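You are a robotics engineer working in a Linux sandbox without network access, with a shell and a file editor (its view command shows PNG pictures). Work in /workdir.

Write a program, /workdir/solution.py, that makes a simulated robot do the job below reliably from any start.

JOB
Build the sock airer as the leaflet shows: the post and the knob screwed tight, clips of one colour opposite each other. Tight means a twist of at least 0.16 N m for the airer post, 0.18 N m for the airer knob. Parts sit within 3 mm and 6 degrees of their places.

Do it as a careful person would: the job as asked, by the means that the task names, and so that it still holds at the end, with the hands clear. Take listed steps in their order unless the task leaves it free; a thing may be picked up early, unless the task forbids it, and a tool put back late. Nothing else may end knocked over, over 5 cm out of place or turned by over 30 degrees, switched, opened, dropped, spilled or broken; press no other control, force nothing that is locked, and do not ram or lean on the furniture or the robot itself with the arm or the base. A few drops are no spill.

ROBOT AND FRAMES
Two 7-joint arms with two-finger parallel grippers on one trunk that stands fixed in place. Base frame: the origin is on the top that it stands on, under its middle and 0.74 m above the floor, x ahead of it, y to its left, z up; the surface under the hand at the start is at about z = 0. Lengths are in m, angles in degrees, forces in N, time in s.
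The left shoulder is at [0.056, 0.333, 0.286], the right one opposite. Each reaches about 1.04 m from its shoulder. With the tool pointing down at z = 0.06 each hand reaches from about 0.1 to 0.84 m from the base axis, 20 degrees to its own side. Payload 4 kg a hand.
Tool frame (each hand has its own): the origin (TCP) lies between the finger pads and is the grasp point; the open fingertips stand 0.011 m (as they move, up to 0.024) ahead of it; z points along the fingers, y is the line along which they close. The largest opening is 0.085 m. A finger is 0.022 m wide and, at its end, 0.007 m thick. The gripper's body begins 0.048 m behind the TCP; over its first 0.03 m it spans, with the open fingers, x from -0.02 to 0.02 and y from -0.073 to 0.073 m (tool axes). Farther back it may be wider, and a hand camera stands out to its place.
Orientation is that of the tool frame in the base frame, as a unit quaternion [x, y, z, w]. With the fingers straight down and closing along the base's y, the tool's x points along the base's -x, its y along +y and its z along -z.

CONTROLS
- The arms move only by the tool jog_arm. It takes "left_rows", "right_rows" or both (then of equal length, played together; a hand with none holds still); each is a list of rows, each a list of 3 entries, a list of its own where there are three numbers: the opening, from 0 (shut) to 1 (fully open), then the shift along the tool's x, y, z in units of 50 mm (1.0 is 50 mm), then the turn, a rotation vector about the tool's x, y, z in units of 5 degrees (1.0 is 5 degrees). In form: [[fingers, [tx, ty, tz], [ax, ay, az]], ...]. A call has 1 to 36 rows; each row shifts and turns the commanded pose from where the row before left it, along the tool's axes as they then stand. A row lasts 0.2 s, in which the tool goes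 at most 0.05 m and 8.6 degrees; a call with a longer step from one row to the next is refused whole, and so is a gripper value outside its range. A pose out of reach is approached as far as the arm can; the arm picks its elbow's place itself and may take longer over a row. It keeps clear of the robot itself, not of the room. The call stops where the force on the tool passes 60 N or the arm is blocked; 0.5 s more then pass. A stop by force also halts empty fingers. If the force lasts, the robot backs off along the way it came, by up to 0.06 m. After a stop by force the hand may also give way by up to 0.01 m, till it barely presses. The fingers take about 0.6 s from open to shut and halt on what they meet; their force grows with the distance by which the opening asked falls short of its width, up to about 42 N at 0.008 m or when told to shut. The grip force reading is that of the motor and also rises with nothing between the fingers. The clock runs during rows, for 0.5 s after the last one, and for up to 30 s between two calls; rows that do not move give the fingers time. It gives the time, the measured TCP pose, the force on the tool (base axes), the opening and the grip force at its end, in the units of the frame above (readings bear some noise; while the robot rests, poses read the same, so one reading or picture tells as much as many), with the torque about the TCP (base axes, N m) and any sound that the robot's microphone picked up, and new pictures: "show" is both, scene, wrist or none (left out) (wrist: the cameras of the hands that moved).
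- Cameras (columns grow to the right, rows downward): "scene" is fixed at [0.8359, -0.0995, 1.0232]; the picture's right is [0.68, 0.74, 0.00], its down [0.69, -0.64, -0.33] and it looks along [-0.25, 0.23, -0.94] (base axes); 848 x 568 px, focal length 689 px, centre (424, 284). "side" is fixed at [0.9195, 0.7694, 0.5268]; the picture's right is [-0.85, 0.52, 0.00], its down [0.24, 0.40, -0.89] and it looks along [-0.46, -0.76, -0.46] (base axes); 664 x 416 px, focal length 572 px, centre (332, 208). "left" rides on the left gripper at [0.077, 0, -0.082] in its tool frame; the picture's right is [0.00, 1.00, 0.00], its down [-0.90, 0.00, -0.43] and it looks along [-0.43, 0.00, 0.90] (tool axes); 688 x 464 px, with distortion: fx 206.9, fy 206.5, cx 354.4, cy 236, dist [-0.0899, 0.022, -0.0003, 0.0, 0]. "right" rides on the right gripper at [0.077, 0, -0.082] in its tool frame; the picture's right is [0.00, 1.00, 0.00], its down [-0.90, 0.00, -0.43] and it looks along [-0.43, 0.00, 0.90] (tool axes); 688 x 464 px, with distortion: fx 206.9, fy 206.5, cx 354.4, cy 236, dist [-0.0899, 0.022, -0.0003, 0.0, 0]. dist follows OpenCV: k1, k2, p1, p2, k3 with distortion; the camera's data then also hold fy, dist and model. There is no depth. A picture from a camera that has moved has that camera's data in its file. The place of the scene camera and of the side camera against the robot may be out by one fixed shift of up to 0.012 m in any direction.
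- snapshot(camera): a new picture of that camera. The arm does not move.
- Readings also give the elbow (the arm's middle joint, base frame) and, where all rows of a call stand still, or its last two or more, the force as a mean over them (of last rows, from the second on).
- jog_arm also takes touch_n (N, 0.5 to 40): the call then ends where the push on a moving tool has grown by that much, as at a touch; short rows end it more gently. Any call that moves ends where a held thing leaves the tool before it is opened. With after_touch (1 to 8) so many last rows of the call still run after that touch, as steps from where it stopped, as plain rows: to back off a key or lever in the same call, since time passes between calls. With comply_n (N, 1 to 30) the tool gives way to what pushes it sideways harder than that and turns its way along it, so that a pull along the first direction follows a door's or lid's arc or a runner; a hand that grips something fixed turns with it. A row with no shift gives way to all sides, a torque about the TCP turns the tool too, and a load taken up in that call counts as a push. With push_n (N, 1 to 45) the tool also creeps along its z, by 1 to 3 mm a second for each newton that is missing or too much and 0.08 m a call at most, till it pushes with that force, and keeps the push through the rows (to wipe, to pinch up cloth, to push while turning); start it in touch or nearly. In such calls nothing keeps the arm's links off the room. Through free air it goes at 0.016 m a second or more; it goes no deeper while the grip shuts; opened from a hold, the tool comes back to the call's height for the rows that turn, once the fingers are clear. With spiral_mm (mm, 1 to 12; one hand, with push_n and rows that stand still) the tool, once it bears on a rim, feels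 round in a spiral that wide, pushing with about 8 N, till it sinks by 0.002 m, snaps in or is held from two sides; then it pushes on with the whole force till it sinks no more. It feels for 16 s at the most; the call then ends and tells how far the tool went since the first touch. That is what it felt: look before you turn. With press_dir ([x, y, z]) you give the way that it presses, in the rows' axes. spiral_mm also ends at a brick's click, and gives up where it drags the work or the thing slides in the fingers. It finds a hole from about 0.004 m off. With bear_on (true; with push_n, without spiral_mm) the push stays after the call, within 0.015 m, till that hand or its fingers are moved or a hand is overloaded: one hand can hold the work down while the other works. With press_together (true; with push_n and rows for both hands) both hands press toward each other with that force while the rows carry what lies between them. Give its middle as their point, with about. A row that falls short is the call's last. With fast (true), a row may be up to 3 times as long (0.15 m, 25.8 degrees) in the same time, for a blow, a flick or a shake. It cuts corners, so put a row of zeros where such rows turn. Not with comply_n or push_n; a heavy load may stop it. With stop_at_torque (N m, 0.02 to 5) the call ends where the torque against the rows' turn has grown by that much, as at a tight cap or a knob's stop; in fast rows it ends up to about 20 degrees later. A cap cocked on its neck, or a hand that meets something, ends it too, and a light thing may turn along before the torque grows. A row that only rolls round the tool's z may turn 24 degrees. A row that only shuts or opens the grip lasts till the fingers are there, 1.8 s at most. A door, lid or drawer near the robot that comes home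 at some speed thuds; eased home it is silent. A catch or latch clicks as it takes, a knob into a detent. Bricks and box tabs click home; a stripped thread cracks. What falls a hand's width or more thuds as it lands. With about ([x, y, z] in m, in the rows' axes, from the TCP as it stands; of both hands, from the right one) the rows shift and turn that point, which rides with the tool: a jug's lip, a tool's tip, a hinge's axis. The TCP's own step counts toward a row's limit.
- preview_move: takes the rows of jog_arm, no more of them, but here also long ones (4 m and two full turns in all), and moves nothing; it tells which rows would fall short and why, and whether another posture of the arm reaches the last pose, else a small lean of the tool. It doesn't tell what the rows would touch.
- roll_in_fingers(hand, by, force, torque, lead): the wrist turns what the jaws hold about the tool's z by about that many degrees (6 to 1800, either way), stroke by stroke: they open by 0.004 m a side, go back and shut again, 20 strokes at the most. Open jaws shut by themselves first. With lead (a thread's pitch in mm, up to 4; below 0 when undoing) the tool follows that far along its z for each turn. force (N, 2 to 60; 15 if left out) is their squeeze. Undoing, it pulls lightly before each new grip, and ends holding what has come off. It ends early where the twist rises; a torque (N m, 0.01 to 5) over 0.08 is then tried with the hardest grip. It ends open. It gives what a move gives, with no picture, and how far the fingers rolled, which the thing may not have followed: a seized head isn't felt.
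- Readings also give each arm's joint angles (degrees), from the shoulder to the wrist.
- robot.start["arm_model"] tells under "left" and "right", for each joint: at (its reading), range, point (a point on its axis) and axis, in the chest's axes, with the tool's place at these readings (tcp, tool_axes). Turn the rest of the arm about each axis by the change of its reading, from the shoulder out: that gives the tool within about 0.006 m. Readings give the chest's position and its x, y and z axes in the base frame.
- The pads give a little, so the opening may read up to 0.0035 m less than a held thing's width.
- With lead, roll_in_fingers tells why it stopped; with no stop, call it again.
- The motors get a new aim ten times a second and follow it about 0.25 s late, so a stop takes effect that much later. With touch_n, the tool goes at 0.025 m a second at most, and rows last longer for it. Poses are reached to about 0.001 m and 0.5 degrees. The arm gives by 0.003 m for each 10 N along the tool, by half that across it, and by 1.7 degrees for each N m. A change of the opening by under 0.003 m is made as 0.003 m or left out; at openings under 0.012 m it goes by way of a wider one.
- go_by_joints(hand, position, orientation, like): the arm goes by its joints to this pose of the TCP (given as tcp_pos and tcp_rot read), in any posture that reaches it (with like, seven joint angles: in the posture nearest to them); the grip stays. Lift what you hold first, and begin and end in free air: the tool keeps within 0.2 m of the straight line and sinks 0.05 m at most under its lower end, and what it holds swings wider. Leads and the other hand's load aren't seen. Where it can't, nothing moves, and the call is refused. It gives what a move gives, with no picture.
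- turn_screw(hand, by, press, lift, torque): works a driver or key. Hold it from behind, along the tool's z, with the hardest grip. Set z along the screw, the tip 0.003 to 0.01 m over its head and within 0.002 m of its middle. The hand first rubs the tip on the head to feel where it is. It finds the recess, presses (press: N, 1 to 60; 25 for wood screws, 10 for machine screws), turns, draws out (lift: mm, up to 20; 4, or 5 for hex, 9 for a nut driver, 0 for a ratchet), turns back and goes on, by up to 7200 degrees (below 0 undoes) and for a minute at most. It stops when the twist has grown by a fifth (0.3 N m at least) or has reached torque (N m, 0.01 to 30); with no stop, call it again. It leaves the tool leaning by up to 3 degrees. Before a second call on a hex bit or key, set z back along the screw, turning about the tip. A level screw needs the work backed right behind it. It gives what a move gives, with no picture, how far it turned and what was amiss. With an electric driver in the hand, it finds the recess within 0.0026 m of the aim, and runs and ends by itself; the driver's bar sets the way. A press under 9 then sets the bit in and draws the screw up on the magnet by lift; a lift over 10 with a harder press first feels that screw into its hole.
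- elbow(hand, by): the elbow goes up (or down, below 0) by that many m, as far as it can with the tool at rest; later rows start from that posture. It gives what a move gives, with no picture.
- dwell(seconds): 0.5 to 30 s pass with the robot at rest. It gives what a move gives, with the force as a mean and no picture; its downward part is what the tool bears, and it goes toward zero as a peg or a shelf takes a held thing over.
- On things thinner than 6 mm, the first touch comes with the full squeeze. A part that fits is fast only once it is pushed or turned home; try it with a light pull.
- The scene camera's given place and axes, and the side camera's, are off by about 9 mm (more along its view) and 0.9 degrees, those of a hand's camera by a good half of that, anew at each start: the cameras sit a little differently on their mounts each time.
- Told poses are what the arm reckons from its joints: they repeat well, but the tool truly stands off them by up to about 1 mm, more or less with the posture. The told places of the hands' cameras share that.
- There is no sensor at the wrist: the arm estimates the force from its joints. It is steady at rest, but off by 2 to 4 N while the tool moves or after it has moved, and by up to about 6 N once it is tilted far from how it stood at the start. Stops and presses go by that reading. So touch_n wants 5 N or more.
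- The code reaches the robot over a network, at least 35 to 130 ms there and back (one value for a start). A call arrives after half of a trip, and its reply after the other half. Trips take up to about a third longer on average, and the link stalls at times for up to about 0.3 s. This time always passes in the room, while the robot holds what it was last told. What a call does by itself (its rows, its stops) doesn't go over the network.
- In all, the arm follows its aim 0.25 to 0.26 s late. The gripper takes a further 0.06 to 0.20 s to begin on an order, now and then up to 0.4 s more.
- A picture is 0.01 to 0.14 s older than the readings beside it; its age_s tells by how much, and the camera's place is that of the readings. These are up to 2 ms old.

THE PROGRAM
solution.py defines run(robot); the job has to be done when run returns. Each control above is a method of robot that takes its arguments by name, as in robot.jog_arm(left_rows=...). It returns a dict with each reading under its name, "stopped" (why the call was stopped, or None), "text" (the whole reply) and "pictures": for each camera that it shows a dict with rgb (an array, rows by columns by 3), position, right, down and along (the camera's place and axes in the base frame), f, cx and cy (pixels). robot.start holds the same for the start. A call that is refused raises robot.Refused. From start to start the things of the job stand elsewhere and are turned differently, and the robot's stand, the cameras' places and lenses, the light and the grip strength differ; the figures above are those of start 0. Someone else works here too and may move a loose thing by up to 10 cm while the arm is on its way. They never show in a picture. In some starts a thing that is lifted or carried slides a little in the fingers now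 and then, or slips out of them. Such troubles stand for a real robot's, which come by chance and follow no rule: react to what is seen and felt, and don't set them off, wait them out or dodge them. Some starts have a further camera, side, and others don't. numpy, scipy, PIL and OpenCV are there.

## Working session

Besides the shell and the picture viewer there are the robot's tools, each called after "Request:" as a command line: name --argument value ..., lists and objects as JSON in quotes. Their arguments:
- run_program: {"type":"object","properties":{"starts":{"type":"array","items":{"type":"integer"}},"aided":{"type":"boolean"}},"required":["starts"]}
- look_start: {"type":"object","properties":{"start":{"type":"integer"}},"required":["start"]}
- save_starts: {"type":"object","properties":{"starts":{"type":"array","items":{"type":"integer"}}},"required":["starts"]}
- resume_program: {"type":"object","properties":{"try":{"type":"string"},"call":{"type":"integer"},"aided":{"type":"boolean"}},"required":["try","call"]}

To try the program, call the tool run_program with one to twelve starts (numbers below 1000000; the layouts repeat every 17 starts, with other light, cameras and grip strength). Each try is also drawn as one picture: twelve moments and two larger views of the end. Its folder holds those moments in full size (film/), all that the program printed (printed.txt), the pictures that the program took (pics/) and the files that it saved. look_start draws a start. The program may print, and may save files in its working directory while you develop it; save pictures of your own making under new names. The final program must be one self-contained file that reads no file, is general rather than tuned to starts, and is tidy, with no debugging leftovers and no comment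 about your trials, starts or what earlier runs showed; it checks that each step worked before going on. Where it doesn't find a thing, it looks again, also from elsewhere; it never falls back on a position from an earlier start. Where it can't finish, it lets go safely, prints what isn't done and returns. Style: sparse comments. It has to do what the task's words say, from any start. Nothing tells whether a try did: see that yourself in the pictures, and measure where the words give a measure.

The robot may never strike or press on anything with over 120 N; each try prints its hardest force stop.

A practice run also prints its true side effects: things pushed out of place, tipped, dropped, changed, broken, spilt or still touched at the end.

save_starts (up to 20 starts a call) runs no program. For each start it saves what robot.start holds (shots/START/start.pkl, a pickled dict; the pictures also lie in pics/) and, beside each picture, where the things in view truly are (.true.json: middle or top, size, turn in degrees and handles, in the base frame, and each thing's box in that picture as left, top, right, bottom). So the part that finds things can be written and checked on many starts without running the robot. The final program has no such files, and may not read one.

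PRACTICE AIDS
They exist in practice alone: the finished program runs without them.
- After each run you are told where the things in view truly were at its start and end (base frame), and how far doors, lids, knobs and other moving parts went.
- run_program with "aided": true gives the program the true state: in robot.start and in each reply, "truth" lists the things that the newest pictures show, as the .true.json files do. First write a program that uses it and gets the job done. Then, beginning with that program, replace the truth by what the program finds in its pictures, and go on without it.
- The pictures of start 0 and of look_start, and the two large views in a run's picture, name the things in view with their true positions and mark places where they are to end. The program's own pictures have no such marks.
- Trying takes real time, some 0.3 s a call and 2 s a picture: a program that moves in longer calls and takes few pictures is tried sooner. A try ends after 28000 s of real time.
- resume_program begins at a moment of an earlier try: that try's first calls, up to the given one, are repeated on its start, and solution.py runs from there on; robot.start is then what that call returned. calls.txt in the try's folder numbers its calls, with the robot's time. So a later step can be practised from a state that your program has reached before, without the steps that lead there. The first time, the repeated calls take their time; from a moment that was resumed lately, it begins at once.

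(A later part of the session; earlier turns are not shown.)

```bash
cd /workdir; cp -r src src_v10; cat src/e_job.py
```

```text
# ---------------------------------------------------------------- the job

POST_TRAY, MIDDLE, ARM_TRAY = (510, -280), (490, 0), (510, 270)
CLIP_COLOURS = ('blue', 'orange', 'blue', 'orange')
ATTEMPTS = 6
SLANT = 15  # a lying part is taken at this lean, so that the hand stays above level when the part stands
FIRM = 0.28  # N m, with a margin over what counts as tight
PRESS = dict(push_n=20, bear_on=True)


def pinch(point, heading, width, lean=0.0):
    """The tool pose whose fingertips, shut to this width, end at the point."""
    return pointing(point, heading, lean) @ shift(z=-finger_reach(width))


def centred(held):
    """Closing pads push and turn a part till its axis lies midway between them."""
    turn = Rotation.align_vectors([held[:3, 2] * (1, 0, 1)], [held[:3, 2]])[0].as_matrix()
    return frame(held[:3, 3] * (1, 0, 1), turn @ held[:3, :3])


def skews_of(arm_seats):
    return np.array([wrap(bearing(seat[:2, 0]), 90) for seat in arm_seats])


class Job:
    """Keeps track of the airer: its axis, the hub's heading, and the parts on it with their seats."""

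    def __init__(self, robot):
        self.left, self.right = Hand(robot, 'left'), Hand(robot, 'right')
        self.axis, self.heading = np.array(MIDDLE, float), 0.0
        self.built = [(FOOT, np.eye(4))]
        self.mark, self.top = (FOOT, 0), RACK + 15
        self.cross, self.arm_seats = None, ARM_SEATS
        self.dice = np.random.default_rng(0)

    # ------------------------------------------------------------ looking

    def base(self):
        return place(self.axis, 0, self.heading)

    def standing(self, *left_out, base=None):
        """What is built so far, where it now stands."""
        base = self.base() if base is None else base
        return [(shape, base @ seat) for shape, seat in self.built if shape not in left_out]

    def crowding(self, tool):
        """How far the airer would reach into the margin round the hand, going down to this pose."""
        points = np.concatenate([carry(pose, shape.edges(np.array([0, 0, 999]))[0]) for shape, pose in self.standing()])
        off = carry(tool, BULK)[:, None] - points
        return max(0, SKIN + MARGIN - norm(np.maximum(off, (-np.inf, -np.inf, 0)), axis=2).min())

    def make_way(self, hand):
        (self.left if hand is self.right else self.right).park()

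    def find(self, hand, name, spot, near, z=0):
        """Looks for a thing where it belongs, then from other sides and round the airer."""
        self.make_way(hand)
        places = [near, *np.add(near, [(-50, 90), (-50, -90), (60, 0)]), *(self.axis + [(0, -110), (0, 110)])]
        for number, xy in enumerate(places):
            heading = hand.outward(xy) + 180 + (self.dice.uniform(-100, 100) if number else 0)
            view = hand.look((*xy, z), 317 - z, heading)
            poses = spot(view)
            if poses:
                return view, poses
        raise Trouble(f'{name} is nowhere to be seen')

    def close_look(self, hand, point, distance, headings=ANY_HEADING):
        if point[1] > 0:  # on this side the fingers have to stay above the rack
            distance = max(distance, RACK + 130 - point[2])
        crowding = {heading: self.crowding(viewpoint(point, distance, heading)) for heading in headings}
        if min(crowding.values()) > MARGIN:
            raise Trouble('a part lies too close to the airer')
        free = [heading for heading in headings if crowding[heading] == min(crowding.values())]
        return hand.look(point, distance, hand.easy_heading(point, free))

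    def locate(self, views, stages=4):
        """Finds the airer again by the part that shows its place best, searching ever more widely."""
        shape, z = self.mark
        left_out, turns = (ARM, DISC) if shape is self.cross else (shape,), shape in (HUB, self.cross)
        found, least = None, 0.5
        for far, span, turn in ((0, 0, 0), (0, 8, 10), (0, 8, 45), (120, 5, 10))[:stages]:
            guess = self.base() @ shift(z=z)
            guess = search(shape, guess, views, np.array([far, far, 0, 0, 0, 0]), guess)
            among = self.standing(*left_out, base=guess @ shift(z=-z))
            pose, support = fit(shape, guess, views, (span + 4, span + 4, 0.7, 0, 0, turns * (turn + 6)),
                                (span, span, 0, 0, 0, turns * turn), among=among)
            if support > least:
                found, least = pose, support + 0.04
            if least > 0.8:
                break
        if found is None:
            raise Trouble('the airer is not where it was')
        self.axis, self.heading = found[:2, 3], bearing(found[:2, 0])

    def look_at_airer(self, hand, heading=None):
        self.make_way(hand)
        view = hand.look((*self.axis, 0), 325, heading, lead=0)
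        self.locate([view])
        return view

    def refit(self, view, shape, seat):
        """How far above its seat a part is seen, how it leans, and the share of its edges that are there."""
        wanted, among = self.base() @ seat, self.standing(shape)
        pose, support = fit(shape, wanted, [view], (1, 1, 3, 1.5, 1.5, 5), (2, 2, 0, 0, 0, 8), among=among)
        return pose[2, 3] - wanted[2, 3], tilt(pose), support

    def sits(self, hand, shape, seat, colour):
        """Looks from two places whether a part is on its seat. The small ones are told by their colour."""
        self.make_way(hand)
        for aside in (70, -70) if shape is POST else (0, 70):  # from straight above, the bare foot looks like the post
            middle = carry(self.base(), seat[:3, 3] * (0.5, 0.5, 0)) + carry(yaw(heading_of(hand.pose)), (0, aside, 0))
            view = hand.look(middle, 345, lead=0)
            view.screens.append((shape, self.base() @ seat))
            self.locate([view])
            view.screens.pop()
            rise, lean, support = self.refit(view, shape, seat)
            if colour:
                support = view.share(colour, carry(self.base() @ seat, shape.crown(8.5)))
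            note('sits', rise, lean, support)
            if support > 0.58 and abs(rise) < 8 and lean < 6:
                return True
        return False

    def calibrate(self, hand, hub, lowest):
        """Finds the errors of the hand's camera and arm from several views of the hub."""
        hand.errors[:] = 0
        views, seen, among = [], [], self.standing(HUB, FOOT)
        facing = hand.outward(hub[:3, 3]) + 180
        quarter = hand.easy_heading(hub[:3, 3], (facing - 90, facing + 90)) - facing
        for turn, higher, aside in ((1, 110, 0), (1, 0, 0), (0, 30, 100), (0, 30, -100), (-1, 0, 0), (-1, 110, 0)):
            hand.travel(ahead(pointing((*hub[:2, 3], lowest + higher), facing + turn * quarter), 0, aside), lowest)
            views.append(hand.snap())
            pose, support = fit(HUB, hub, views[-1:], (15, 15, 12, 0, 0, 5), (20, 20, 18, 0, 0, 0), among=among)
            if support < 0.5:
                raise Trouble('the hub is not where it was')
            seen.append(pose[:3, 3] - hub[:3, 3])
        system = np.concatenate([np.c_[np.eye(3)[:, :2], -view.told[:3, :3]] for view in views])
        solution = np.linalg.lstsq(system, np.concatenate(seen), rcond=None)[0]
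        hand.errors[:3] = solution[2:]
        if fit(HUB, shift(*solution[:2]) @ hub, views, (5, 5, 0.3, 0, 0, 5), among=among, errors=hand.errors)[1] < 0.72:
            raise Trouble('the views of the hub do not agree')

    def prepare_right(self):
        self.axis = self.find(self.right, 'the foot', spot_foot, self.axis)[1][0][:2, 3]
        view, (hub, *_) = self.find(self.right, 'the hub', spot_hub, POST_TRAY)
        posts = spot_post(view)
        self.calibrate(self.right, place(hub[:2, 3], floor_at(view, hub[:2, 3]), bearing(hub[:2, 0])),
                       100 if posts and lying(posts[0]) else 185)

    def prepare_left(self):
        self.look_at_airer(self.right)
        self.make_way(self.left)
        self.calibrate(self.left, self.base() @ shift(z=COLLAR), 200)

    # ------------------------------------------------------------ taking

    def grasp(self, hand, tool, width, slack, height=CLEAR, part=None):
        """Closes the fingers at this pose. False if something was in their way."""
        hand.set_gap(width + slack)
        hand.travel(hand.above(tool), height)
        if part and fit(*part, [hand.snap()], (1, 1, 1, 0, 0, 0), (1.5, 1.5, 0, 0, 0, 0))[1] < 0.33:
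            raise Trouble('a part is not where it was')
        if hand.feel(tool, 3, 7) or hand.pose[2, 3] < tool[2, 3] + 2:
            hand.set_gap(0)
            if hand.gap < width - 4.5:
                raise Trouble('the fingers did not close on the part')
            if hand.gap < width + 2:
                return True
            hand.let_go(slack)
        hand.rise(height)
        return False

    def hold(self, hand, tool, width, slack):
        if not self.grasp(hand, tool, width, slack):
            raise Trouble('the fingers cannot get round the part')

    def nudge(self, hand, tool, gap, points):
        """Pushes a part away from the tray's wall, with the fingertips just above the rim."""
        tool = shift(z=max(0, RIM + 4 - carry(tool, (0, 0, finger_reach(gap)))[2])) @ tool
        goal = max((tool @ shift(y=-18), tool @ shift(y=18)),
                   key=lambda goal: norm(points - goal[:2, 3], axis=1).min() - self.crowding(goal))
        hand.set_gap(gap)
        hand.travel(hand.above(tool))
        if hand.feel(tool, 3, 7):
            hand.feel(goal, 1.5)
        hand.withdraw()

    def take(self, hand, shape, pose, grips, height, points=None):
        """Takes a part by the first of the grips (tool, width, slack) that has room among these points."""
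        def tightness(grip):
            tool, width, slack = grip
            return 0 if points is None else self.crowding(tool) - min(1.5, room(tool, width + slack, points))

        grips = [grip for grip in grips if self.crowding(grip[0]) <= MARGIN]
        for tool, width, slack in sorted(grips, key=tightness)[:3]:
            brushes = max(map(self.crowding, hand.path(tool, 38))) > self.crowding(tool) + 5
            if self.grasp(hand, tool, width, slack, CLEAR if brushes else height, (shape, pose)):
                hand.load, hand.held = shape, centred(inv(hand.pose) @ pose)
                hand.width, hand.source = hand.gap, hand.pose
                return hand.move(shift(z=25) @ hand.aim, 8)
        if grips and points is not None:
            self.nudge(hand, grips[0][0], grips[0][1] + 12, points)
        raise Trouble('the fingers find no room beside the part')

    def take_round(self, hand, shape, pose, depth, width, points):
        headings = hand.outward(pose[:3, 3]) + np.arange(60, 301, 30)
        headings = sorted(headings, key=lambda heading: abs(wrap(heading - heading_of(hand.pose))))
        turns = np.array(headings) - bearing(pose[:2, 0])
        grips = [(pose @ pinch((0, 0, depth), turn, width), width, 10) for turn in turns]
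        self.take(hand, shape, pose, grips, 80, points)

    def take_post(self, hand):
        self.look_at_airer(hand)
        view, (pose, *_) = self.find(hand, 'the post', spot_post, POST_TRAY)
        if not lying(pose):
            heading = hand.easy_heading(pose[:3, 3])
            pose = self.confirmed(refit_post(hand.look(carry(pose, (0, 0, 90)), 200, heading, lead=0.3), pose))
            return self.take(hand, POST, pose, [(pointing(carry(pose, (0, 0, 99)), heading), 30, 16)], 190)
        points = obstacles(view, carry(pose, (0, 0, 43)))
        middle, heading = carry(pose, (0, 0, 65)), bearing(pose[:2, 2])
        view = self.close_look(hand, middle, 170)
        found = refit_post(view, pose)
        if found[1] < 0.6:
            found = refit_askew([self.close_look(hand, middle + carry(yaw(heading), (0, 50, 0)), 190), view], heading)
        pose = self.confirmed(found)
        heading, lean = bearing(-pose[:2, 2]), np.clip(87 - tilt(pose) - SLANT, -30, 0)
        grips = [(ahead(pinch(carry(pose, (0, 0, along)) - (0, 0, depth), heading, width, lean), 3), width, 7)
                 for along, depth, width in ((79, 10, 30), (46, 8.4, 22), (38, 8, 22), (30, 7.6, 22))]
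        self.take(hand, POST, pose, grips, 110, points)
        hand.rise(200)

    def take_hub(self, hand):
        view, (pose, *_) = self.find(hand, 'the hub', spot_hub, POST_TRAY)
        points = obstacles(view, pose[:3, 3])
        headings = [hand.easy_heading(pose[:3, 3], bearing(pose[:2, 0]) + np.array([k, k + 180])) for k in (0, 90)]
        view = self.close_look(hand, carry(pose, (0, 0, 20)), 150, headings)
        pose = self.confirmed(refit_flat(view, HUB, pose, 5))
        turns = 90 * np.round((np.array(headings) - bearing(pose[:2, 0])) / 90)
        self.take(hand, HUB, pose, [(pose @ pinch((0, 0, 3), turn, 56), 56, 9) for turn in turns], 80, points)

    def take_arm(self, hand):
        poses = self.find(hand, 'an arm', lambda view: spot_arms(view, self.standing()), ARM_TRAY, RACK)[1]
        pose = min(poses, key=lambda pose: pose[0, 3])
        view = self.close_look(hand, carry(pose, (60, 0, 28)), 150, [bearing(-pose[:2, 0])])
        pose = self.confirmed(fit(ARM, pose, [view], TURNING, (4, 4, 0, 0, 0, 0)))
        self.take(hand, ARM, pose, [(pinch(carry(pose, (5, 0, 19)), bearing(-pose[:2, 0]), 13), 13, 12)], 130)

    def take_disc(self, hand):
        view, (pose, *_) = self.find(hand, 'the lock disc', spot_disc, POST_TRAY)
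        points = obstacles(view, pose[:3, 3])
        view = self.close_look(hand, carry(pose, (0, 0, 10)), 150)
        self.take_round(hand, DISC, self.confirmed(refit_flat(view, DISC, pose)), 1.3, 54, points)

    def take_knob(self, hand):
        view, (pose, *_) = self.find(hand, 'the knob', lambda view: spot_knob(view, self.standing()), POST_TRAY)
        middle = carry(pose, (0, 0, 10))
        points, floor = obstacles(view, middle), floor_at(view, middle)
        view = self.close_look(hand, middle, 145)
        poses = spot_knob(view, self.standing())
        pose = self.confirmed(refit_knob(view, poses[0]) if poses else (None, 0), 0.42)
        if not lying(pose):
            return self.take_round(hand, KNOB, pose, 3, 30, points)
        tool = pinch((*carry(pose, (0, 0, 12))[:2], floor + 6.5), bearing(-pose[:2, 2]), 30, -SLANT)
        self.take(hand, KNOB, pose, [(ahead(tool, 1), 30, 12)], 100)

    def take_clip(self, hand, colour, lean, turn):
        """Takes a clip with the hand turned so far from the peg, which hangs square to the rack."""
        spot = partial(spot_clips, colour=colour, among=self.standing())
        _, (pose, *_) = self.find(hand, f'the {colour} clip', spot, ARM_TRAY, RACK)
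        view = self.close_look(hand, carry(pose, (0, 0, 78)), 140, (-90, 90))
        pose = self.confirmed(fit(CAP, pose, [view], SLIDING, (7, 7, 0, 0, 0, 0)))
        rail = self.confirmed(fit(RAIL, pose, [view], (0.5, 0.5, 0, 0, 0, 90), (0, 0, 0, 0, 0, 90)), 0.15)
        heading = hand.easy_heading(pose[:3, 3], bearing(rail[:2, 1]) + turn + np.array([0, 180]))
< truncated lines 277-295 >
....55), (-20, 0, 10, 0.55)):
            if found[1] < enough:
                guess = pads @ pitch(turn) @ inv(pads) @ pose
                slid = fit(hand.load, guess, [view], (5, 1, 5, 0.7, 5, 0.7), (10, aside, 12, 0, play, 0), pads, among)
                found = slid if slid[1] > found[1] + 0.06 else found
        if found[1] < 0.35:
            raise Trouble('the part is not in the fingers as it should be')
        hand.held = inv(view.tool) @ found[0]
        view.screens.append((hand.load, found[0]))
        return view

    def follow(self, views, leaning):
        """Finds the airer from all views. Unless the hand hides it, the last one must show it where it was."""
        axis = self.axis
        if not leaning:
            self.locate(views[-1:], 2)
            if norm(self.axis - axis) > 6:
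                raise Trouble('the airer has moved')
        self.axis, heading = axis, self.heading  # the hub turns freely, so only the last view tells its heading
        self.locate(views, 1)
        self.heading = heading

    def set_in(self, hand, seat, entry, headings, press, slack):
        """Lowers the held part onto its seat, which it begins to enter so far above it."""
        def tool_at(height):
            pivot = frame((self.base() @ seat)[:3, 3])
            tool = shift(z=height) @ self.base() @ seat @ inv(hand.held)
            return tool if heading is None else pivot @ yaw(heading - heading_of(tool)) @ inv(pivot) @ tool

        def shortfall():
            self.view_load(hand)
            note('depth', hand.pose[2, 3] - tool_at(0)[2, 3], hand.pose[:2, 3] - tool_at(0)[:2, 3], tilt(hand.pose @ hand.held))
            return hand.pose[2, 3] - tool_at(0)[2, 3]

        leaning, over = tilt(inv(hand.held)) < 138, max(entry, self.top - seat[2, 3]) + 18
        heading = None if headings is None else hand.easy_heading(self.axis, headings)
        if heading is not None and leaning:
            for heading in np.sign(hand.shoulder[1]) * np.array([70, 85, 100]):
                if not hand.overreach(shift(30) @ tool_at(over)):
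                    break
        views = []
        for offset in ((150, 85), (150, -85)) if leaning else ((77, 0),):
            hand.travel(ahead(tool_at(over), *offset), tool_at(over)[2, 3])
            views.append(self.view_load(hand))
            self.locate(views[-1:])
        hand.move(tool_at(over), 25)
        if leaning:
            hand.move(ahead(tool_at(entry + 16), -17), 12)
            views.append(self.view_load(hand))
            self.follow(views, leaning)
        if leaning or over > entry + 30:
            hand.move(tool_at(entry + 16), 12)
        for _ in range(3):
            if not hand.feel(tool_at(entry + 5), 1.2):
                hand.move(shift(z=6) @ hand.aim, 3)
            self.follow(views + [self.view_load(hand)], leaning)
            off = untwist(inv(tool_at(entry + 5) @ hand.held) @ hand.pose @ hand.held)
            note('off', off)
            if norm(off[:2]) < 1.2 and norm(off[3:]) < 1.5:
                break
        hand.feel(tool_at(entry + 3), 0.25)
        if hand.feel(tool_at(entry - 4), 0.4):
            hand.feel(tool_at(-press), 1.2)
        short = shortfall()
        if press > 0 and min(slack, 3) < short < entry + 3:
            hand.play([hand.aim] * 5, push_n=8, spiral_mm=4 if leaning else 2.5, press_dir=(-hand.pose[2, :3]).tolist())
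            note('spiral', hand.stopped)
            short = shortfall()
        if short > slack or (hand.load is POST and short < -3.3):  # that deep, the post stands beside the stud
            hand.move(shift(z=entry + 8 - short) @ hand.aim, 5)
            raise Trouble('the part does not go in')

    def mount(self, hand, take, shape, seat, entry, headings=None, colour=None, press=5, slack=3):
        """Fetches a part, sets it on the airer and makes sure that it sits there."""
        if hand.load or hand.source is None or not self.sits(hand, shape, seat, colour):
            if not hand.load:
                take(hand)
            self.set_in(hand, seat, entry, headings, press, slack)
            hand.let_go(8 if shape is ARM else 14)
            if not self.sits(hand, shape, seat, colour):
                raise Trouble('the part does not sit in its place')
        hand.source = None
        self.built.append((shape, seat))

    # ------------------------------------------------------------ screwing

    def run_down(self, hand, tool):
        """Rolls the part down its thread till it bears."""
        self.hold(hand, tool, 30, 14)
        for _ in range(3):
            hand.call('roll_in_fingers', hand=hand.side, by=1440, force=20, torque=0.12, lead=1.5)
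            if hand.stopped:
                break
        hand.set_gap(44)
        hand.withdraw()

    def wrench(self, hand, angle, press, **stop):
        """Turns the gripped part and lets go. True if it ends firm. A press keeps pads and foot from slipping."""
        if press:  # aimed a little inward, since the arm yields outward under a push
            way = (carry(yaw(hand.outward(self.axis)), (-0.17, 0, -0.985)) @ hand.pose[:3, :3]).tolist()
            hand.play([hand.aim] * 6, press_dir=way, **press)
            hand.opening = 0
            hand.play([hand.aim] * 4, press_dir=way, **press)
        hand.play([hand.aim @ yaw(part * angle / 28) for part in range(1, 29)], **stop, **press)
        loaded, halted = hand.torque[2], 'torque' in (hand.stopped or '')
        hand.set_gap(46)
        note('twist', loaded, hand.torque[2], halted)
        return halted or loaded - hand.torque[2] > FIRM

    def tighten(self, hand, presses, limit):
        if not any(self.wrench(hand, 42, press, stop_at_torque=limit) for press in presses):
            raise Trouble('the part does not get tight')
        hand.withdraw()

    def settle(self, hand, shape, z):
        """Notes that a part is screwed down to this height, and checks it."""
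        hand.move(shift(z=35) @ hand.aim)
        self.built = [part for part in self.built if part[0] is not shape] + [(shape, shift(z=z))]
        if self.refit(hand.snap(), shape, shift(z=z))[0] > 2.5:
            raise Trouble('the part is not screwed down')

    # ------------------------------------------------------------ the steps

    def set_post(self):
        z = BOSS + 5  # where its thread begins
        self.mount(self.right, self.take_post, POST, shift(z=z), STUD_TOP - z, ANY_HEADING, slack=1.8)
        self.top = POST_TOP + 5

    def run_post_down(self):
        heading = self.right.outward(self.axis) + 180
        self.look_at_airer(self.right, heading)
        self.run_down(self.right, pointing((*self.axis, COLLAR + 14), heading))

    def tighten_post(self):
        hand, heading = self.right, self.right.outward(self.axis) + 210
        self.look_at_airer(hand, heading)
        self.hold(hand, pointing((*self.axis, POST_TOP - PALM + 6), heading), 30, 16)
        self.tighten(hand, [{}, PRESS], 0.55)
        self.settle(hand, POST, BOSS)

    def set_hub(self):
        self.heading = self.left.outward(self.axis) + 45
        self.mount(self.right, self.take_hub, HUB, shift(z=COLLAR), POST_TOP - COLLAR,
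                   self.heading + np.arange(0, 360, 90))
        self.built[-1], self.mark = (HUB, shift(z=COLLAR)), (HUB, COLLAR)

    def set_arm(self, number):
        self.mount(self.left, self.take_arm, ARM, ARM_SEATS[number], 18, slack=6)

    def set_disc(self):
        self.mount(self.right, self.take_disc, DISC, shift(z=ARM_TOP + 0.7), POST_TOP - ARM_TOP,
                   self.heading + np.arange(45, 360, 90))
        self.mark = (DISC, ARM_TOP + 0.7)

    def set_knob(self):
        z = DISC_TOP + 3  # where its thread begins
        self.mount(self.right, self.take_knob, KNOB, shift(z=z), POST_TOP - z, ANY_HEADING, 'teal')
        self.top = KNOB_TOP + 3

    def run_knob_down(self):
        heading = self.right.outward(self.axis) + 180
        self.look_at_airer(self.right, heading)
        self.run_down(self.right, pinch((*self.axis, DISC_TOP + 6), heading, 30))

    def loop_grip(self, turn):
        """The right hand's pose on the knob's loop that leaves the wrist room for this turn."""
        heading = self.right.outward(self.axis) + 180 + 0.7 * turn
        wire = loop_heading(self.look_at_airer(self.right, heading), self.axis)
        return pinch((*self.axis, DISC_TOP + 23.5), heading + wrap(wire - heading, 180), 4)

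    def tighten_knob(self):
        self.hold(self.right, self.loop_grip(42), 4.5, 16)
        self.tighten(self.right, [PRESS], 0.75)
        self.settle(self.right, KNOB, DISC_TOP)

    def loosen_knob(self):
        """The left hand holds an arm meanwhile, or the post would come loose instead."""
        tool = self.loop_grip(-90)
        eye = max((self.base() @ seat @ shift(EYE - 5, 0, 15) for seat in self.arm_seats), key=lambda eye: eye[1, 3])
        self.hold(self.left, pinch(eye[:3, 3], bearing(-eye[:2, 0]), 28, -40), 28, 30)
        self.hold(self.right, tool, 4.5, 16)
        self.wrench(self.right, -90, PRESS)
        self.right.withdraw()
        self.left.let_go(20)

    def mark_cross(self):
        self.cross = cross_of(self.arm_seats)
        self.mark = (self.cross, 0)

    def arm_skews(self, hand):
        """Finds the hub and tells how far each arm is turned in its socket."""
        self.mark_cross()
        view = self.look_at_airer(hand)
        self.mark = (HUB, COLLAR)
        self.locate([view], 2)
        arm_seats, among = [], self.standing(ARM)
        for seat in ARM_SEATS:
            found = fit(ARM, self.base() @ seat, [view], (0.4, 0.4, 0.5, 0, 0, 9), (0, 0, 0, 0, 0, 10), among=among)
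            arm_seats.append(inv(self.base()) @ self.confirmed(found))
        self.built = [part for part in self.built if part[0] is not ARM] + [(ARM, seat) for seat in arm_seats]
        self.arm_seats = arm_seats
        note('skews', skews_of(arm_seats), self.axis, self.heading)
        return skews_of(arm_seats)

    def turn_knob(self, angle):
        hand = self.right
        heading = hand.outward(self.axis) + 180 + angle / 2
        self.look_at_airer(hand, heading)
        self.hold(hand, pinch((*self.axis, DISC_TOP + 5), heading, 30), 30, 14)
        hand.play([hand.aim @ yaw(part * angle / 24) for part in range(1, 25)])
        hand.let_go(14)

    def pinch_eyes(self):
        hand = min((self.left, self.right), key=lambda hand: norm(hand.shoulder[:2] - self.axis))
        for seat, skew in zip(ARM_SEATS, self.arm_skews(self.right)):
            if abs(skew) > 1.3:
                self.look_at_airer(hand)
                eye = self.base() @ seat @ shift(EYE, 0, 17)
                heading = hand.easy_heading(eye[:3, 3], bearing(eye[:2, 0]) + np.array([0, 180]))
                if self.grasp(hand, pinch(eye[:3, 3], heading, 28), 28, 30):
                    hand.let_go(20)

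    def align_arms(self):
        """The knob can drag the arms round in their sockets. Then it is eased, and they are pinched back."""
        for allowed in (2.6, 3, 3):
            if np.abs(self.arm_skews(self.right)).max() < allowed:
                break
            self.turn_knob(-120)
            self.pinch_eyes()
            self.turn_knob(120)

    def clamp_anew(self):
        for step in (self.loosen_knob, self.pinch_eyes):
            with suppress(Trouble):
                step()
            self.get_clear()
        for step in (self.run_knob_down, self.align_arms, self.tighten_knob):
            self.persist(step)

    def check_arms(self):
        """The last turn of the knob can drag the arms as well."""
        for _ in range(3):
            if np.abs(self.arm_skews(self.right)).max() < 3.3:
                break
            self.clamp_anew()

    def find_eyes(self):
        self.arm_skews(self.left)
        self.mark_cross()

    def clip_seat(self, number):
        return self.arm_seats[number] @ shift(EYE, 0, 28 - 66)

    def set_clip(self, number):
        hand, seat, colour = self.left, self.clip_seat(number), CLIP_COLOURS[number]
        cap = carry(self.base() @ seat, (0, 0, 67 + 76))
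        facing = hand.outward(cap) + 180
        lean = next((lean for lean in (0, 10, 20) if not hand.overreach(pinch(cap, facing, 26, lean))), 30)
        turn = facing - bearing((self.base() @ seat)[:2, 0])
        take = partial(self.take_clip, colour=colour, lean=lean, turn=turn)
        self.mount(hand, take, CLIP, seat, 66, colour=colour, press=-1, slack=7)

    def finish(self):
        if np.abs(skews_of(self.arm_seats)).max() > 3.7:
            raise Trouble('an arm has turned in its socket')
        for number, colour in enumerate(CLIP_COLOURS[:3]):
            if not self.sits(self.left, CLIP, self.clip_seat(number), colour):
                raise Trouble(f'one of the {colour} clips is no longer in its eye')
        self.left.park()

    def steps(self):
        return [('finding the parts', self.prepare_right),
                ('setting the post on the foot', self.set_post),
                ('screwing the post down', self.run_post_down),
                ('tightening the post', self.tighten_post),
                ('setting the hub', self.set_hub),
                ('finding the hub again', self.prepare_left),
                *((f'setting arm {n + 1}', partial(self.set_arm, n)) for n in range(4)),
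                ('setting the lock disc', self.set_disc),
                ('setting the knob', self.set_knob),
                ('screwing the knob down', self.run_knob_down),
                ('lining up the arms', self.align_arms),
                ('tightening the knob', self.tighten_knob),
                ('checking the arms', self.check_arms),
                ('finding the eyes', self.find_eyes),
                *((f'hanging clip {n + 1}', partial(self.set_clip, n)) for n in range(4)),
                ('the last check', self.finish)]

    def get_clear(self):
        for hand in (self.left, self.right):
            hand.get_clear()

    def persist(self, step):
        for attempt in range(ATTEMPTS):
            try:
                if attempt:
                    self.get_clear()
                return step()
            except Trouble as trouble:
                note('TROUBLE', trouble)
                if attempt == ATTEMPTS - 1:
                    raise

    def give_up(self):
        for hand in (self.left, self.right):
            for action in (hand.get_clear, hand.put_back, hand.park):
                try:
                    action()
                except Trouble as trouble:
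                    print(trouble)


def run(robot):
    job = Job(robot)
    steps = job.steps()
    for number, (_, step) in enumerate(steps):
        try:
            job.persist(step)
        except Trouble as trouble:
            job.give_up()
            print(f'Stopped, as {trouble}. Not done:', ', '.join(name for name, _ in steps[number:]))
            return
    print('The airer is built.')
```

```bash
cd /workdir; sed -n 275,297p src/e_job.py; cat src/c_hand.py; cat t_thread.py; cat verdict.py
```

```text
        rail = self.confirmed(fit(RAIL, pose, [view], (0.5, 0.5, 0, 0, 0, 90), (0, 0, 0, 0, 0, 90)), 0.15)
        heading = hand.easy_heading(pose[:3, 3], bearing(rail[:2, 1]) + turn + np.array([0, 180]))
        pose = place(pose[:2, 3], pose[2, 3], heading - turn)
        tips = carry(pose, (0, 0, 67 + 11 * np.sin(np.radians(lean))))
        self.take(hand, CLIP, pose, [(ahead(pinch(tips, heading, 26, lean), -lean / 5), 26, 10)], 130)
        hand.move(shift(z=55) @ hand.aim, 12)

    @staticmethod
    def confirmed(found, least=0.5):
        if found[1] < least:
            raise Trouble('a part is not where it was')
        return found[0]

    # ------------------------------------------------------------ setting

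    def view_load(self, hand):
        """Takes a picture and finds the held part in it, also after it has slid between the pads."""
        view = hand.snap()
        pose, pads, among = view.tool @ hand.held, view.tool @ shift(z=15), self.standing()
        found = fit(hand.load, pose, [view], (0.7, 0.7, 0.7, 0.7, 0.7, 0.7), about=pads, among=among)
        for turn, aside, play, enough in ((0, 1.5, 0, 0.85), (0, 0, 10, 0.85), (20, 0, 10, 0.55), (-20, 0, 10, 0.55)):
            if found[1] < enough:
                guess = pads @ pitch(turn) @ inv(pads) @ pose


# ---------------------------------------------------------------- moving

CLEAR = 235  # TCP height at which empty fingers pass over everything
FULL_GAP, PALM = 85, 48
ANY_HEADING = range(0, 360, 15)
WRIST, REACH = 310, 708  # from the TCP back to the wrist; from the shoulder to the wrist
HOME = np.array([0, 15, 0, 85, 0, 80, 0])  # joint angles with room to all sides
BULK = [(0, 0, 0), (0, 50, -60), (0, -50, -60), (77, 0, -82), (-20, 0, -160), (50, 25, -160), (50, -25, -160)]
SKIN, MARGIN = 25, 20  # the hand ends so far beyond the points of its bulk, and likes so much room round it


def heading_of(tool):
    return bearing(tool[:2, 1]) - 90


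def raised(pose, height):
    return shift(z=max(0, height - pose[2, 3])) @ pose


def ahead(tool, distance, aside=0):
    """The tool pose moved level, along and across its heading."""
    return frame(carry(yaw(heading_of(tool)), (distance, aside, 0))) @ tool


def viewpoint(point, distance, heading, lead=0.12):
    """The tool pose whose camera is this far above a point; lead is the slope of the line of sight."""
    return pointing(point, heading) @ shift(-77 + lead * distance, 0, 82 - distance)


class Hand:
    """One arm with its gripper and camera."""

    def __init__(self, robot, side):
        self.robot, self.side = robot, side
        self.errors, self.skew, self.opening = np.zeros(13), np.eye(4), 1.0
        self.load, self.held, self.width, self.source = None, np.eye(4), 0.0, None
        self.read(robot.start)
        self.bracket = inv(self.pose) @ camera_pose(robot.start['pictures'][side])
        self.model, self.chest = robot.start['arm_model'][side], 1000 * np.array(robot.start['chest position'])
        self.shoulder = self.chest + 1000 * np.array(self.model['point'][1])
        self.roll_sign = -np.sign(np.dot(self.model['axis'][6], self.model['tool_axes'][2]))

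    def read(self, reply):
        def get(name):
            return np.array(reply[f'{self.side}_{name}'], float)

        self.aim = self.pose = frame(1000 * get('tcp_pos'), Rotation.from_quat(get('tcp_rot')).as_matrix()) @ self.skew
        self.gap, self.joints = 1000 * get('width'), get('joint angles')
        self.elbow = 1000 * get('elbow')[2]
        self.force, self.torque, self.stopped = get('force'), get('torque'), reply['stopped']

    def call(self, control, **arguments):
        try:
            self.read(getattr(self.robot, control)(**arguments))
        except self.robot.Refused as refusal:
            raise Trouble(f'{control} was refused: {refusal}') from refusal

    def rest(self):
        self.call('dwell', seconds=0.6)

    def play(self, poses, **options):
        """Goes through the poses, one a row. True if nothing stopped the hand."""
        for start in range(0, len(poses), 36):
            rows, aim = [], self.aim
            for pose in poses[start:start + 36]:
                step = untwist(self.skew @ inv(aim) @ pose @ inv(self.skew))
                rows.append([self.opening, (step[:3] / 50).tolist(), (step[3:] / 5).tolist()])
                aim = pose
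            self.call('jog_arm', **{f'{self.side}_rows': rows}, **options)
            if self.load and self.gap < self.width - 5:
                raise Trouble(f'the part has left the {self.side} hand')
            if self.stopped:
                return False
            if self.is_at(aim, 3):
                self.aim = aim
        return True

    def outward(self, point):
        return bearing(np.subtract(point[:2], self.shoulder[:2]))

    def wrist_roll(self, tool):
        """About where the last joint stands at this pose."""
        return wrap(180 + self.roll_sign * (heading_of(tool) - self.outward(tool[:3, 3])))

    def overreach(self, tool):
        wrist = carry(tool, (0, 0, -WRIST)) - self.shoulder
        return max(0, norm(wrist[:2]) - np.sqrt(max(0, REACH ** 2 - wrist[2] ** 2)))

    def within_reach(self, tool):
        return frame(carry(yaw(self.outward(tool[:3, 3])), (-self.overreach(tool), 0, 0))) @ tool

    def path(self, goal, stride):
        start = self.aim
        turn = wrap(heading_of(goal) - heading_of(start))
        both = self.joints[4] + self.joints[6]
        roll = both + wrap(self.wrist_roll(start) - both) - np.clip(self.joints[4], -35, 35)
        roll += self.roll_sign * (turn - wrap(self.outward(goal[:3, 3]) - self.outward(start[:3, 3])))
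        if abs(roll) > 185 and abs(turn) > 12:
            turn -= 360 * self.roll_sign * np.sign(roll)
        rest = untwist(inv(yaw(turn) @ start) @ goal)[3:]
        run = goal[:3, 3] - start[:3, 3]
        count = int(max(1, np.ceil(norm(run) / stride), np.ceil((abs(turn) + norm(rest)) / 8.3)))
        return [frame(start[:3, 3] + part * run, (yaw(part * turn) @ start @ twist([0, 0, 0, *part * rest]))[:3, :3])
                for part in np.arange(1, count + 1) / count]

    def is_at(self, goal, slack):
        off = untwist(inv(goal) @ self.pose)
        return norm(off[:3]) < slack and norm(off[3:]) < 0.6 * slack

    def glide(self, goal, stride, slack):
        if not self.play([self.within_reach(pose) for pose in self.path(goal, stride) + [goal]]):
            raise Trouble(f'the {self.side} hand was stopped: {self.stopped}')
        return self.is_at(self.within_reach(goal), slack)

    def move(self, goal, stride=38):
        """A straight move through free air."""
        for _ in range(3):
            if self.glide(goal, stride, 2.8):
                return
            self.aim = self.pose
        raise Trouble(f'the {self.side} hand does not get where it should')

    def rise(self, height, stride=38):
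        if self.pose[2, 3] < height - 2:
            self.move(raised(self.aim, height), stride)

    def travel(self, goal, height=CLEAR):
        """Up to a safe height, across, and down to the goal."""
        self.rise(height)
        above = raised(goal, max(height, self.aim[2, 3]))
        twisted = (self.joints[5] < 0 or abs(self.joints[4]) > 100) and norm(above[:2, 3] - self.aim[:2, 3]) > 120
        if (twisted and not self.load) or not self.glide(above, 38, 12) or (self.joints[5] < 0 and tilt(above) > 170):
            self.go_home()
            self.move(raised(goal, max(height, CLEAR) + 40))
        if self.elbow < 470:
            self.call('elbow', hand=self.side, by=0.1)
        if not self.is_at(goal, 2.5):
            self.move(goal)

    def above(self, tool):
        """From where to feel the way down to a pose; up to there, the camera stays above the rack."""
        return shift(z=max(28, RACK + 40 - (tool @ self.bracket)[2, 3])) @ tool

    def pose_at(self, joints):
        pose = frame(self.chest)
        for point, axis, turn in zip(self.model['point'], self.model['axis'], joints - self.model['at']):
            pivot = frame(1000 * np.array(point))
            pose = pose @ pivot @ twist([0, 0, 0, *turn * np.array(axis)]) @ inv(pivot)
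        return pose @ frame(1000 * np.array(self.model['tcp']), np.transpose(self.model['tool_axes']))

    def go_home(self):
        """Straightens a twisted arm, in short hops by its joints."""
        self.glide(raised(self.pose, CLEAR + 40), 38, 12)
        start, hops = self.joints, int(np.abs(HOME - self.joints).max() // 45) + 1
        for like in np.linspace(start, HOME, hops + 1)[1:]:
            goal = raised(self.pose_at(like), CLEAR + 70)
            with suppress(Trouble):
                self.call('go_by_joints', hand=self.side, position=(goal[:3, 3] / 1000).tolist(),
                          orientation=Rotation.from_matrix(goal[:3, :3]).as_quat().tolist(), like=like.tolist())

    def feel(self, goal, stride, push=6):
        """Moves gently toward the goal. True if it got there without touching anything."""
        return self.play(self.path(goal, stride), touch_n=push)

    def set_gap(self, gap):
        self.opening = float(np.clip(gap / FULL_GAP, 0, 1))
        self.play([self.aim] * 2)

    def withdraw(self):
        self.aim = self.pose
        self.move(shift(z=25) @ self.aim, 10)

    def let_go(self, slack):
        self.load = None
        self.set_gap(self.gap + slack)
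        self.withdraw()

    def get_clear(self):
        """Rises after a mishap, with the part if the fingers still have it."""
        self.rest()
        if self.gap < self.width - 5:
            self.load = None
        if not self.load and self.opening == 0:
            self.set_gap(self.gap + 12)
        if self.pose[2, 3] < CLEAR - 5:
            self.glide(shift(z=25) @ self.pose, 10, 3)
            if not self.glide(raised(self.pose, CLEAR), 38, 12):
                self.go_home()

    def put_back(self):
        if self.load:
            self.travel(shift(z=70) @ self.source, CLEAR + 70)
            self.feel(self.source, 2)
            self.let_go(10)

    def snap(self):
        """Takes a picture; from then on the tool's pose is reckoned from the camera's."""
        self.rest()
        view = View(self.robot.snapshot(camera=self.side)['pictures'][self.side], self)
        self.skew = self.skew @ inv(self.pose) @ view.tool
        self.aim = self.pose = view.tool
        return view

    def easy_heading(self, point, headings=ANY_HEADING):
        """Of these headings, the nearest one that leaves the wrist room to turn."""
        def effort(heading):
            roll = self.wrist_roll(pointing((*point[:2], 0), heading))
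            return abs(roll - self.wrist_roll(self.pose)) + 9 * max(0, abs(roll) - 105)

        return min(headings, key=effort)

    def look(self, point, distance, heading=None, lead=0.12):
        self.travel(viewpoint(point, distance, self.easy_heading(point) if heading is None else heading, lead))
        return self.snap()

    def park(self):
        spot = (450, np.sign(self.shoulder[1]) * 490, 280)
        if norm(self.pose[:3, 3] - spot) > 10:
            self.travel(pointing(spot, self.easy_heading(spot)), 280)
import sys,pickle,glob,re,numpy as np
def wrap(a,p=360): return (a+p/2)%p-p/2
for d in sorted(sum([glob.glob(f'runs/{a}_start*') for a in sys.argv[1:]],[])):
    log=open(d+'/log.txt').read()
    st={m[2]:int(m[1]) for m in re.finditer(r' p(\d+)\] STEP \d+ (.*)',log)}
    def T(n):
        try: t=pickle.load(open(f'{d}/v{n:03d}.pkl','rb')).get('truth') or []
        except FileNotFoundError: return {}
        return {x['name'].split()[-1]:x['yaw'] for x in t if 'centre' in x and 'yaw' in x}
    def rel(n,a,b):
        t=T(n); return t[a]-t[b] if a in t and b in t else np.nan
    out=d[5:]
    if 'setting the hub' in st:
        p0=rel(st['screwing the post down']+1,'post','foot')
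        out+=' post past %4.0f %4.0f'%tuple(-wrap(rel(n,'post','foot')-p0,180) for n in(st['tightening the post']+1,st['setting the hub']))
    if 'hanging clip 1' in st:
        n0=st['screwing the knob down']+1; k0=rel(n0,'knob','post'); ns=range(n0+1,st['hanging clip 1']+1)
        out+=' | end post %4.0f knob past '%-wrap(rel(ns[-1],'post','foot')-p0,180)+' '.join('%.0f'%-wrap(rel(n,'knob','post')-k0,180) for n in ns)
    print(out,' | ',' ; '.join(re.findall(r'NOTE twist (.*)',log)))
# verdict.py RUN : one line per start from the last saved truths + log
import sys,glob,pickle,re,numpy as np
wrap=lambda a,p:(a+p/2)%p-p/2
for d in sorted(glob.glob(f'runs/{int(sys.argv[1]):03d}_start*')):
    log=open(d+'/log.txt').read(); vs=sorted(glob.glob(d+'/v*.pkl')); t=pickle.load(open(vs[-1],'rb')).get('truth') or []
    T=[x for x in t if 'centre' in x]; hub=[x for x in T if x['name']=='airer hub']
    sk=[round(wrap(x['yaw']-hub[0]['yaw'],90)) for x in T if x['name']=='airer arm'] if hub else ''
    arms=[x for x in T if x['name']=='airer arm']; eye=lambda a:1000*np.array(a['centre'][:2])+38.5*np.array([np.cos(np.radians(a['yaw'])),np.sin(np.radians(a['yaw']))])
    near=lambda c:min(arms,key=lambda a:np.linalg.norm(eye(a)-1000*np.array(c['centre'][:2])))
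    cl=[(round(wrap(c['yaw']-near(c)['yaw'],180)),round(np.linalg.norm(eye(near(c))-1000*np.array(c['centre'][:2])),1)) for c in T if 'clip' in c['name']] if arms else []
    sk=f"{sk} clips {[c[0] for c in cl]} off {max([c[1] for c in cl]+[0])}"
    steps=re.findall(r'STEP (\d+)',log); tr=[]; cur=0
    for l in log.split('\n'):
        m=re.search(r'STEP (\d+)',l)
        if m: cur=m[1]
        m=re.search(r'NOTE (TROUBLE|spiral|DROP) ?(.*)',l)
        if m: tr.append(f"{cur}:{m[2][:34] if m[1]!='spiral' else 'spiral'}")
    print(d[5:],'FAIL' if 'FAIL' in log else 'ok','step',steps[-1],re.findall(r' t(\d+) ',log)[-1]+'s','skews',sk,len(re.findall('NOTE skews',log)),'|',' ; '.join(re.findall(r'NOTE twist (.*)',log)).replace('False','').replace('True','T'),'|',tr)
```

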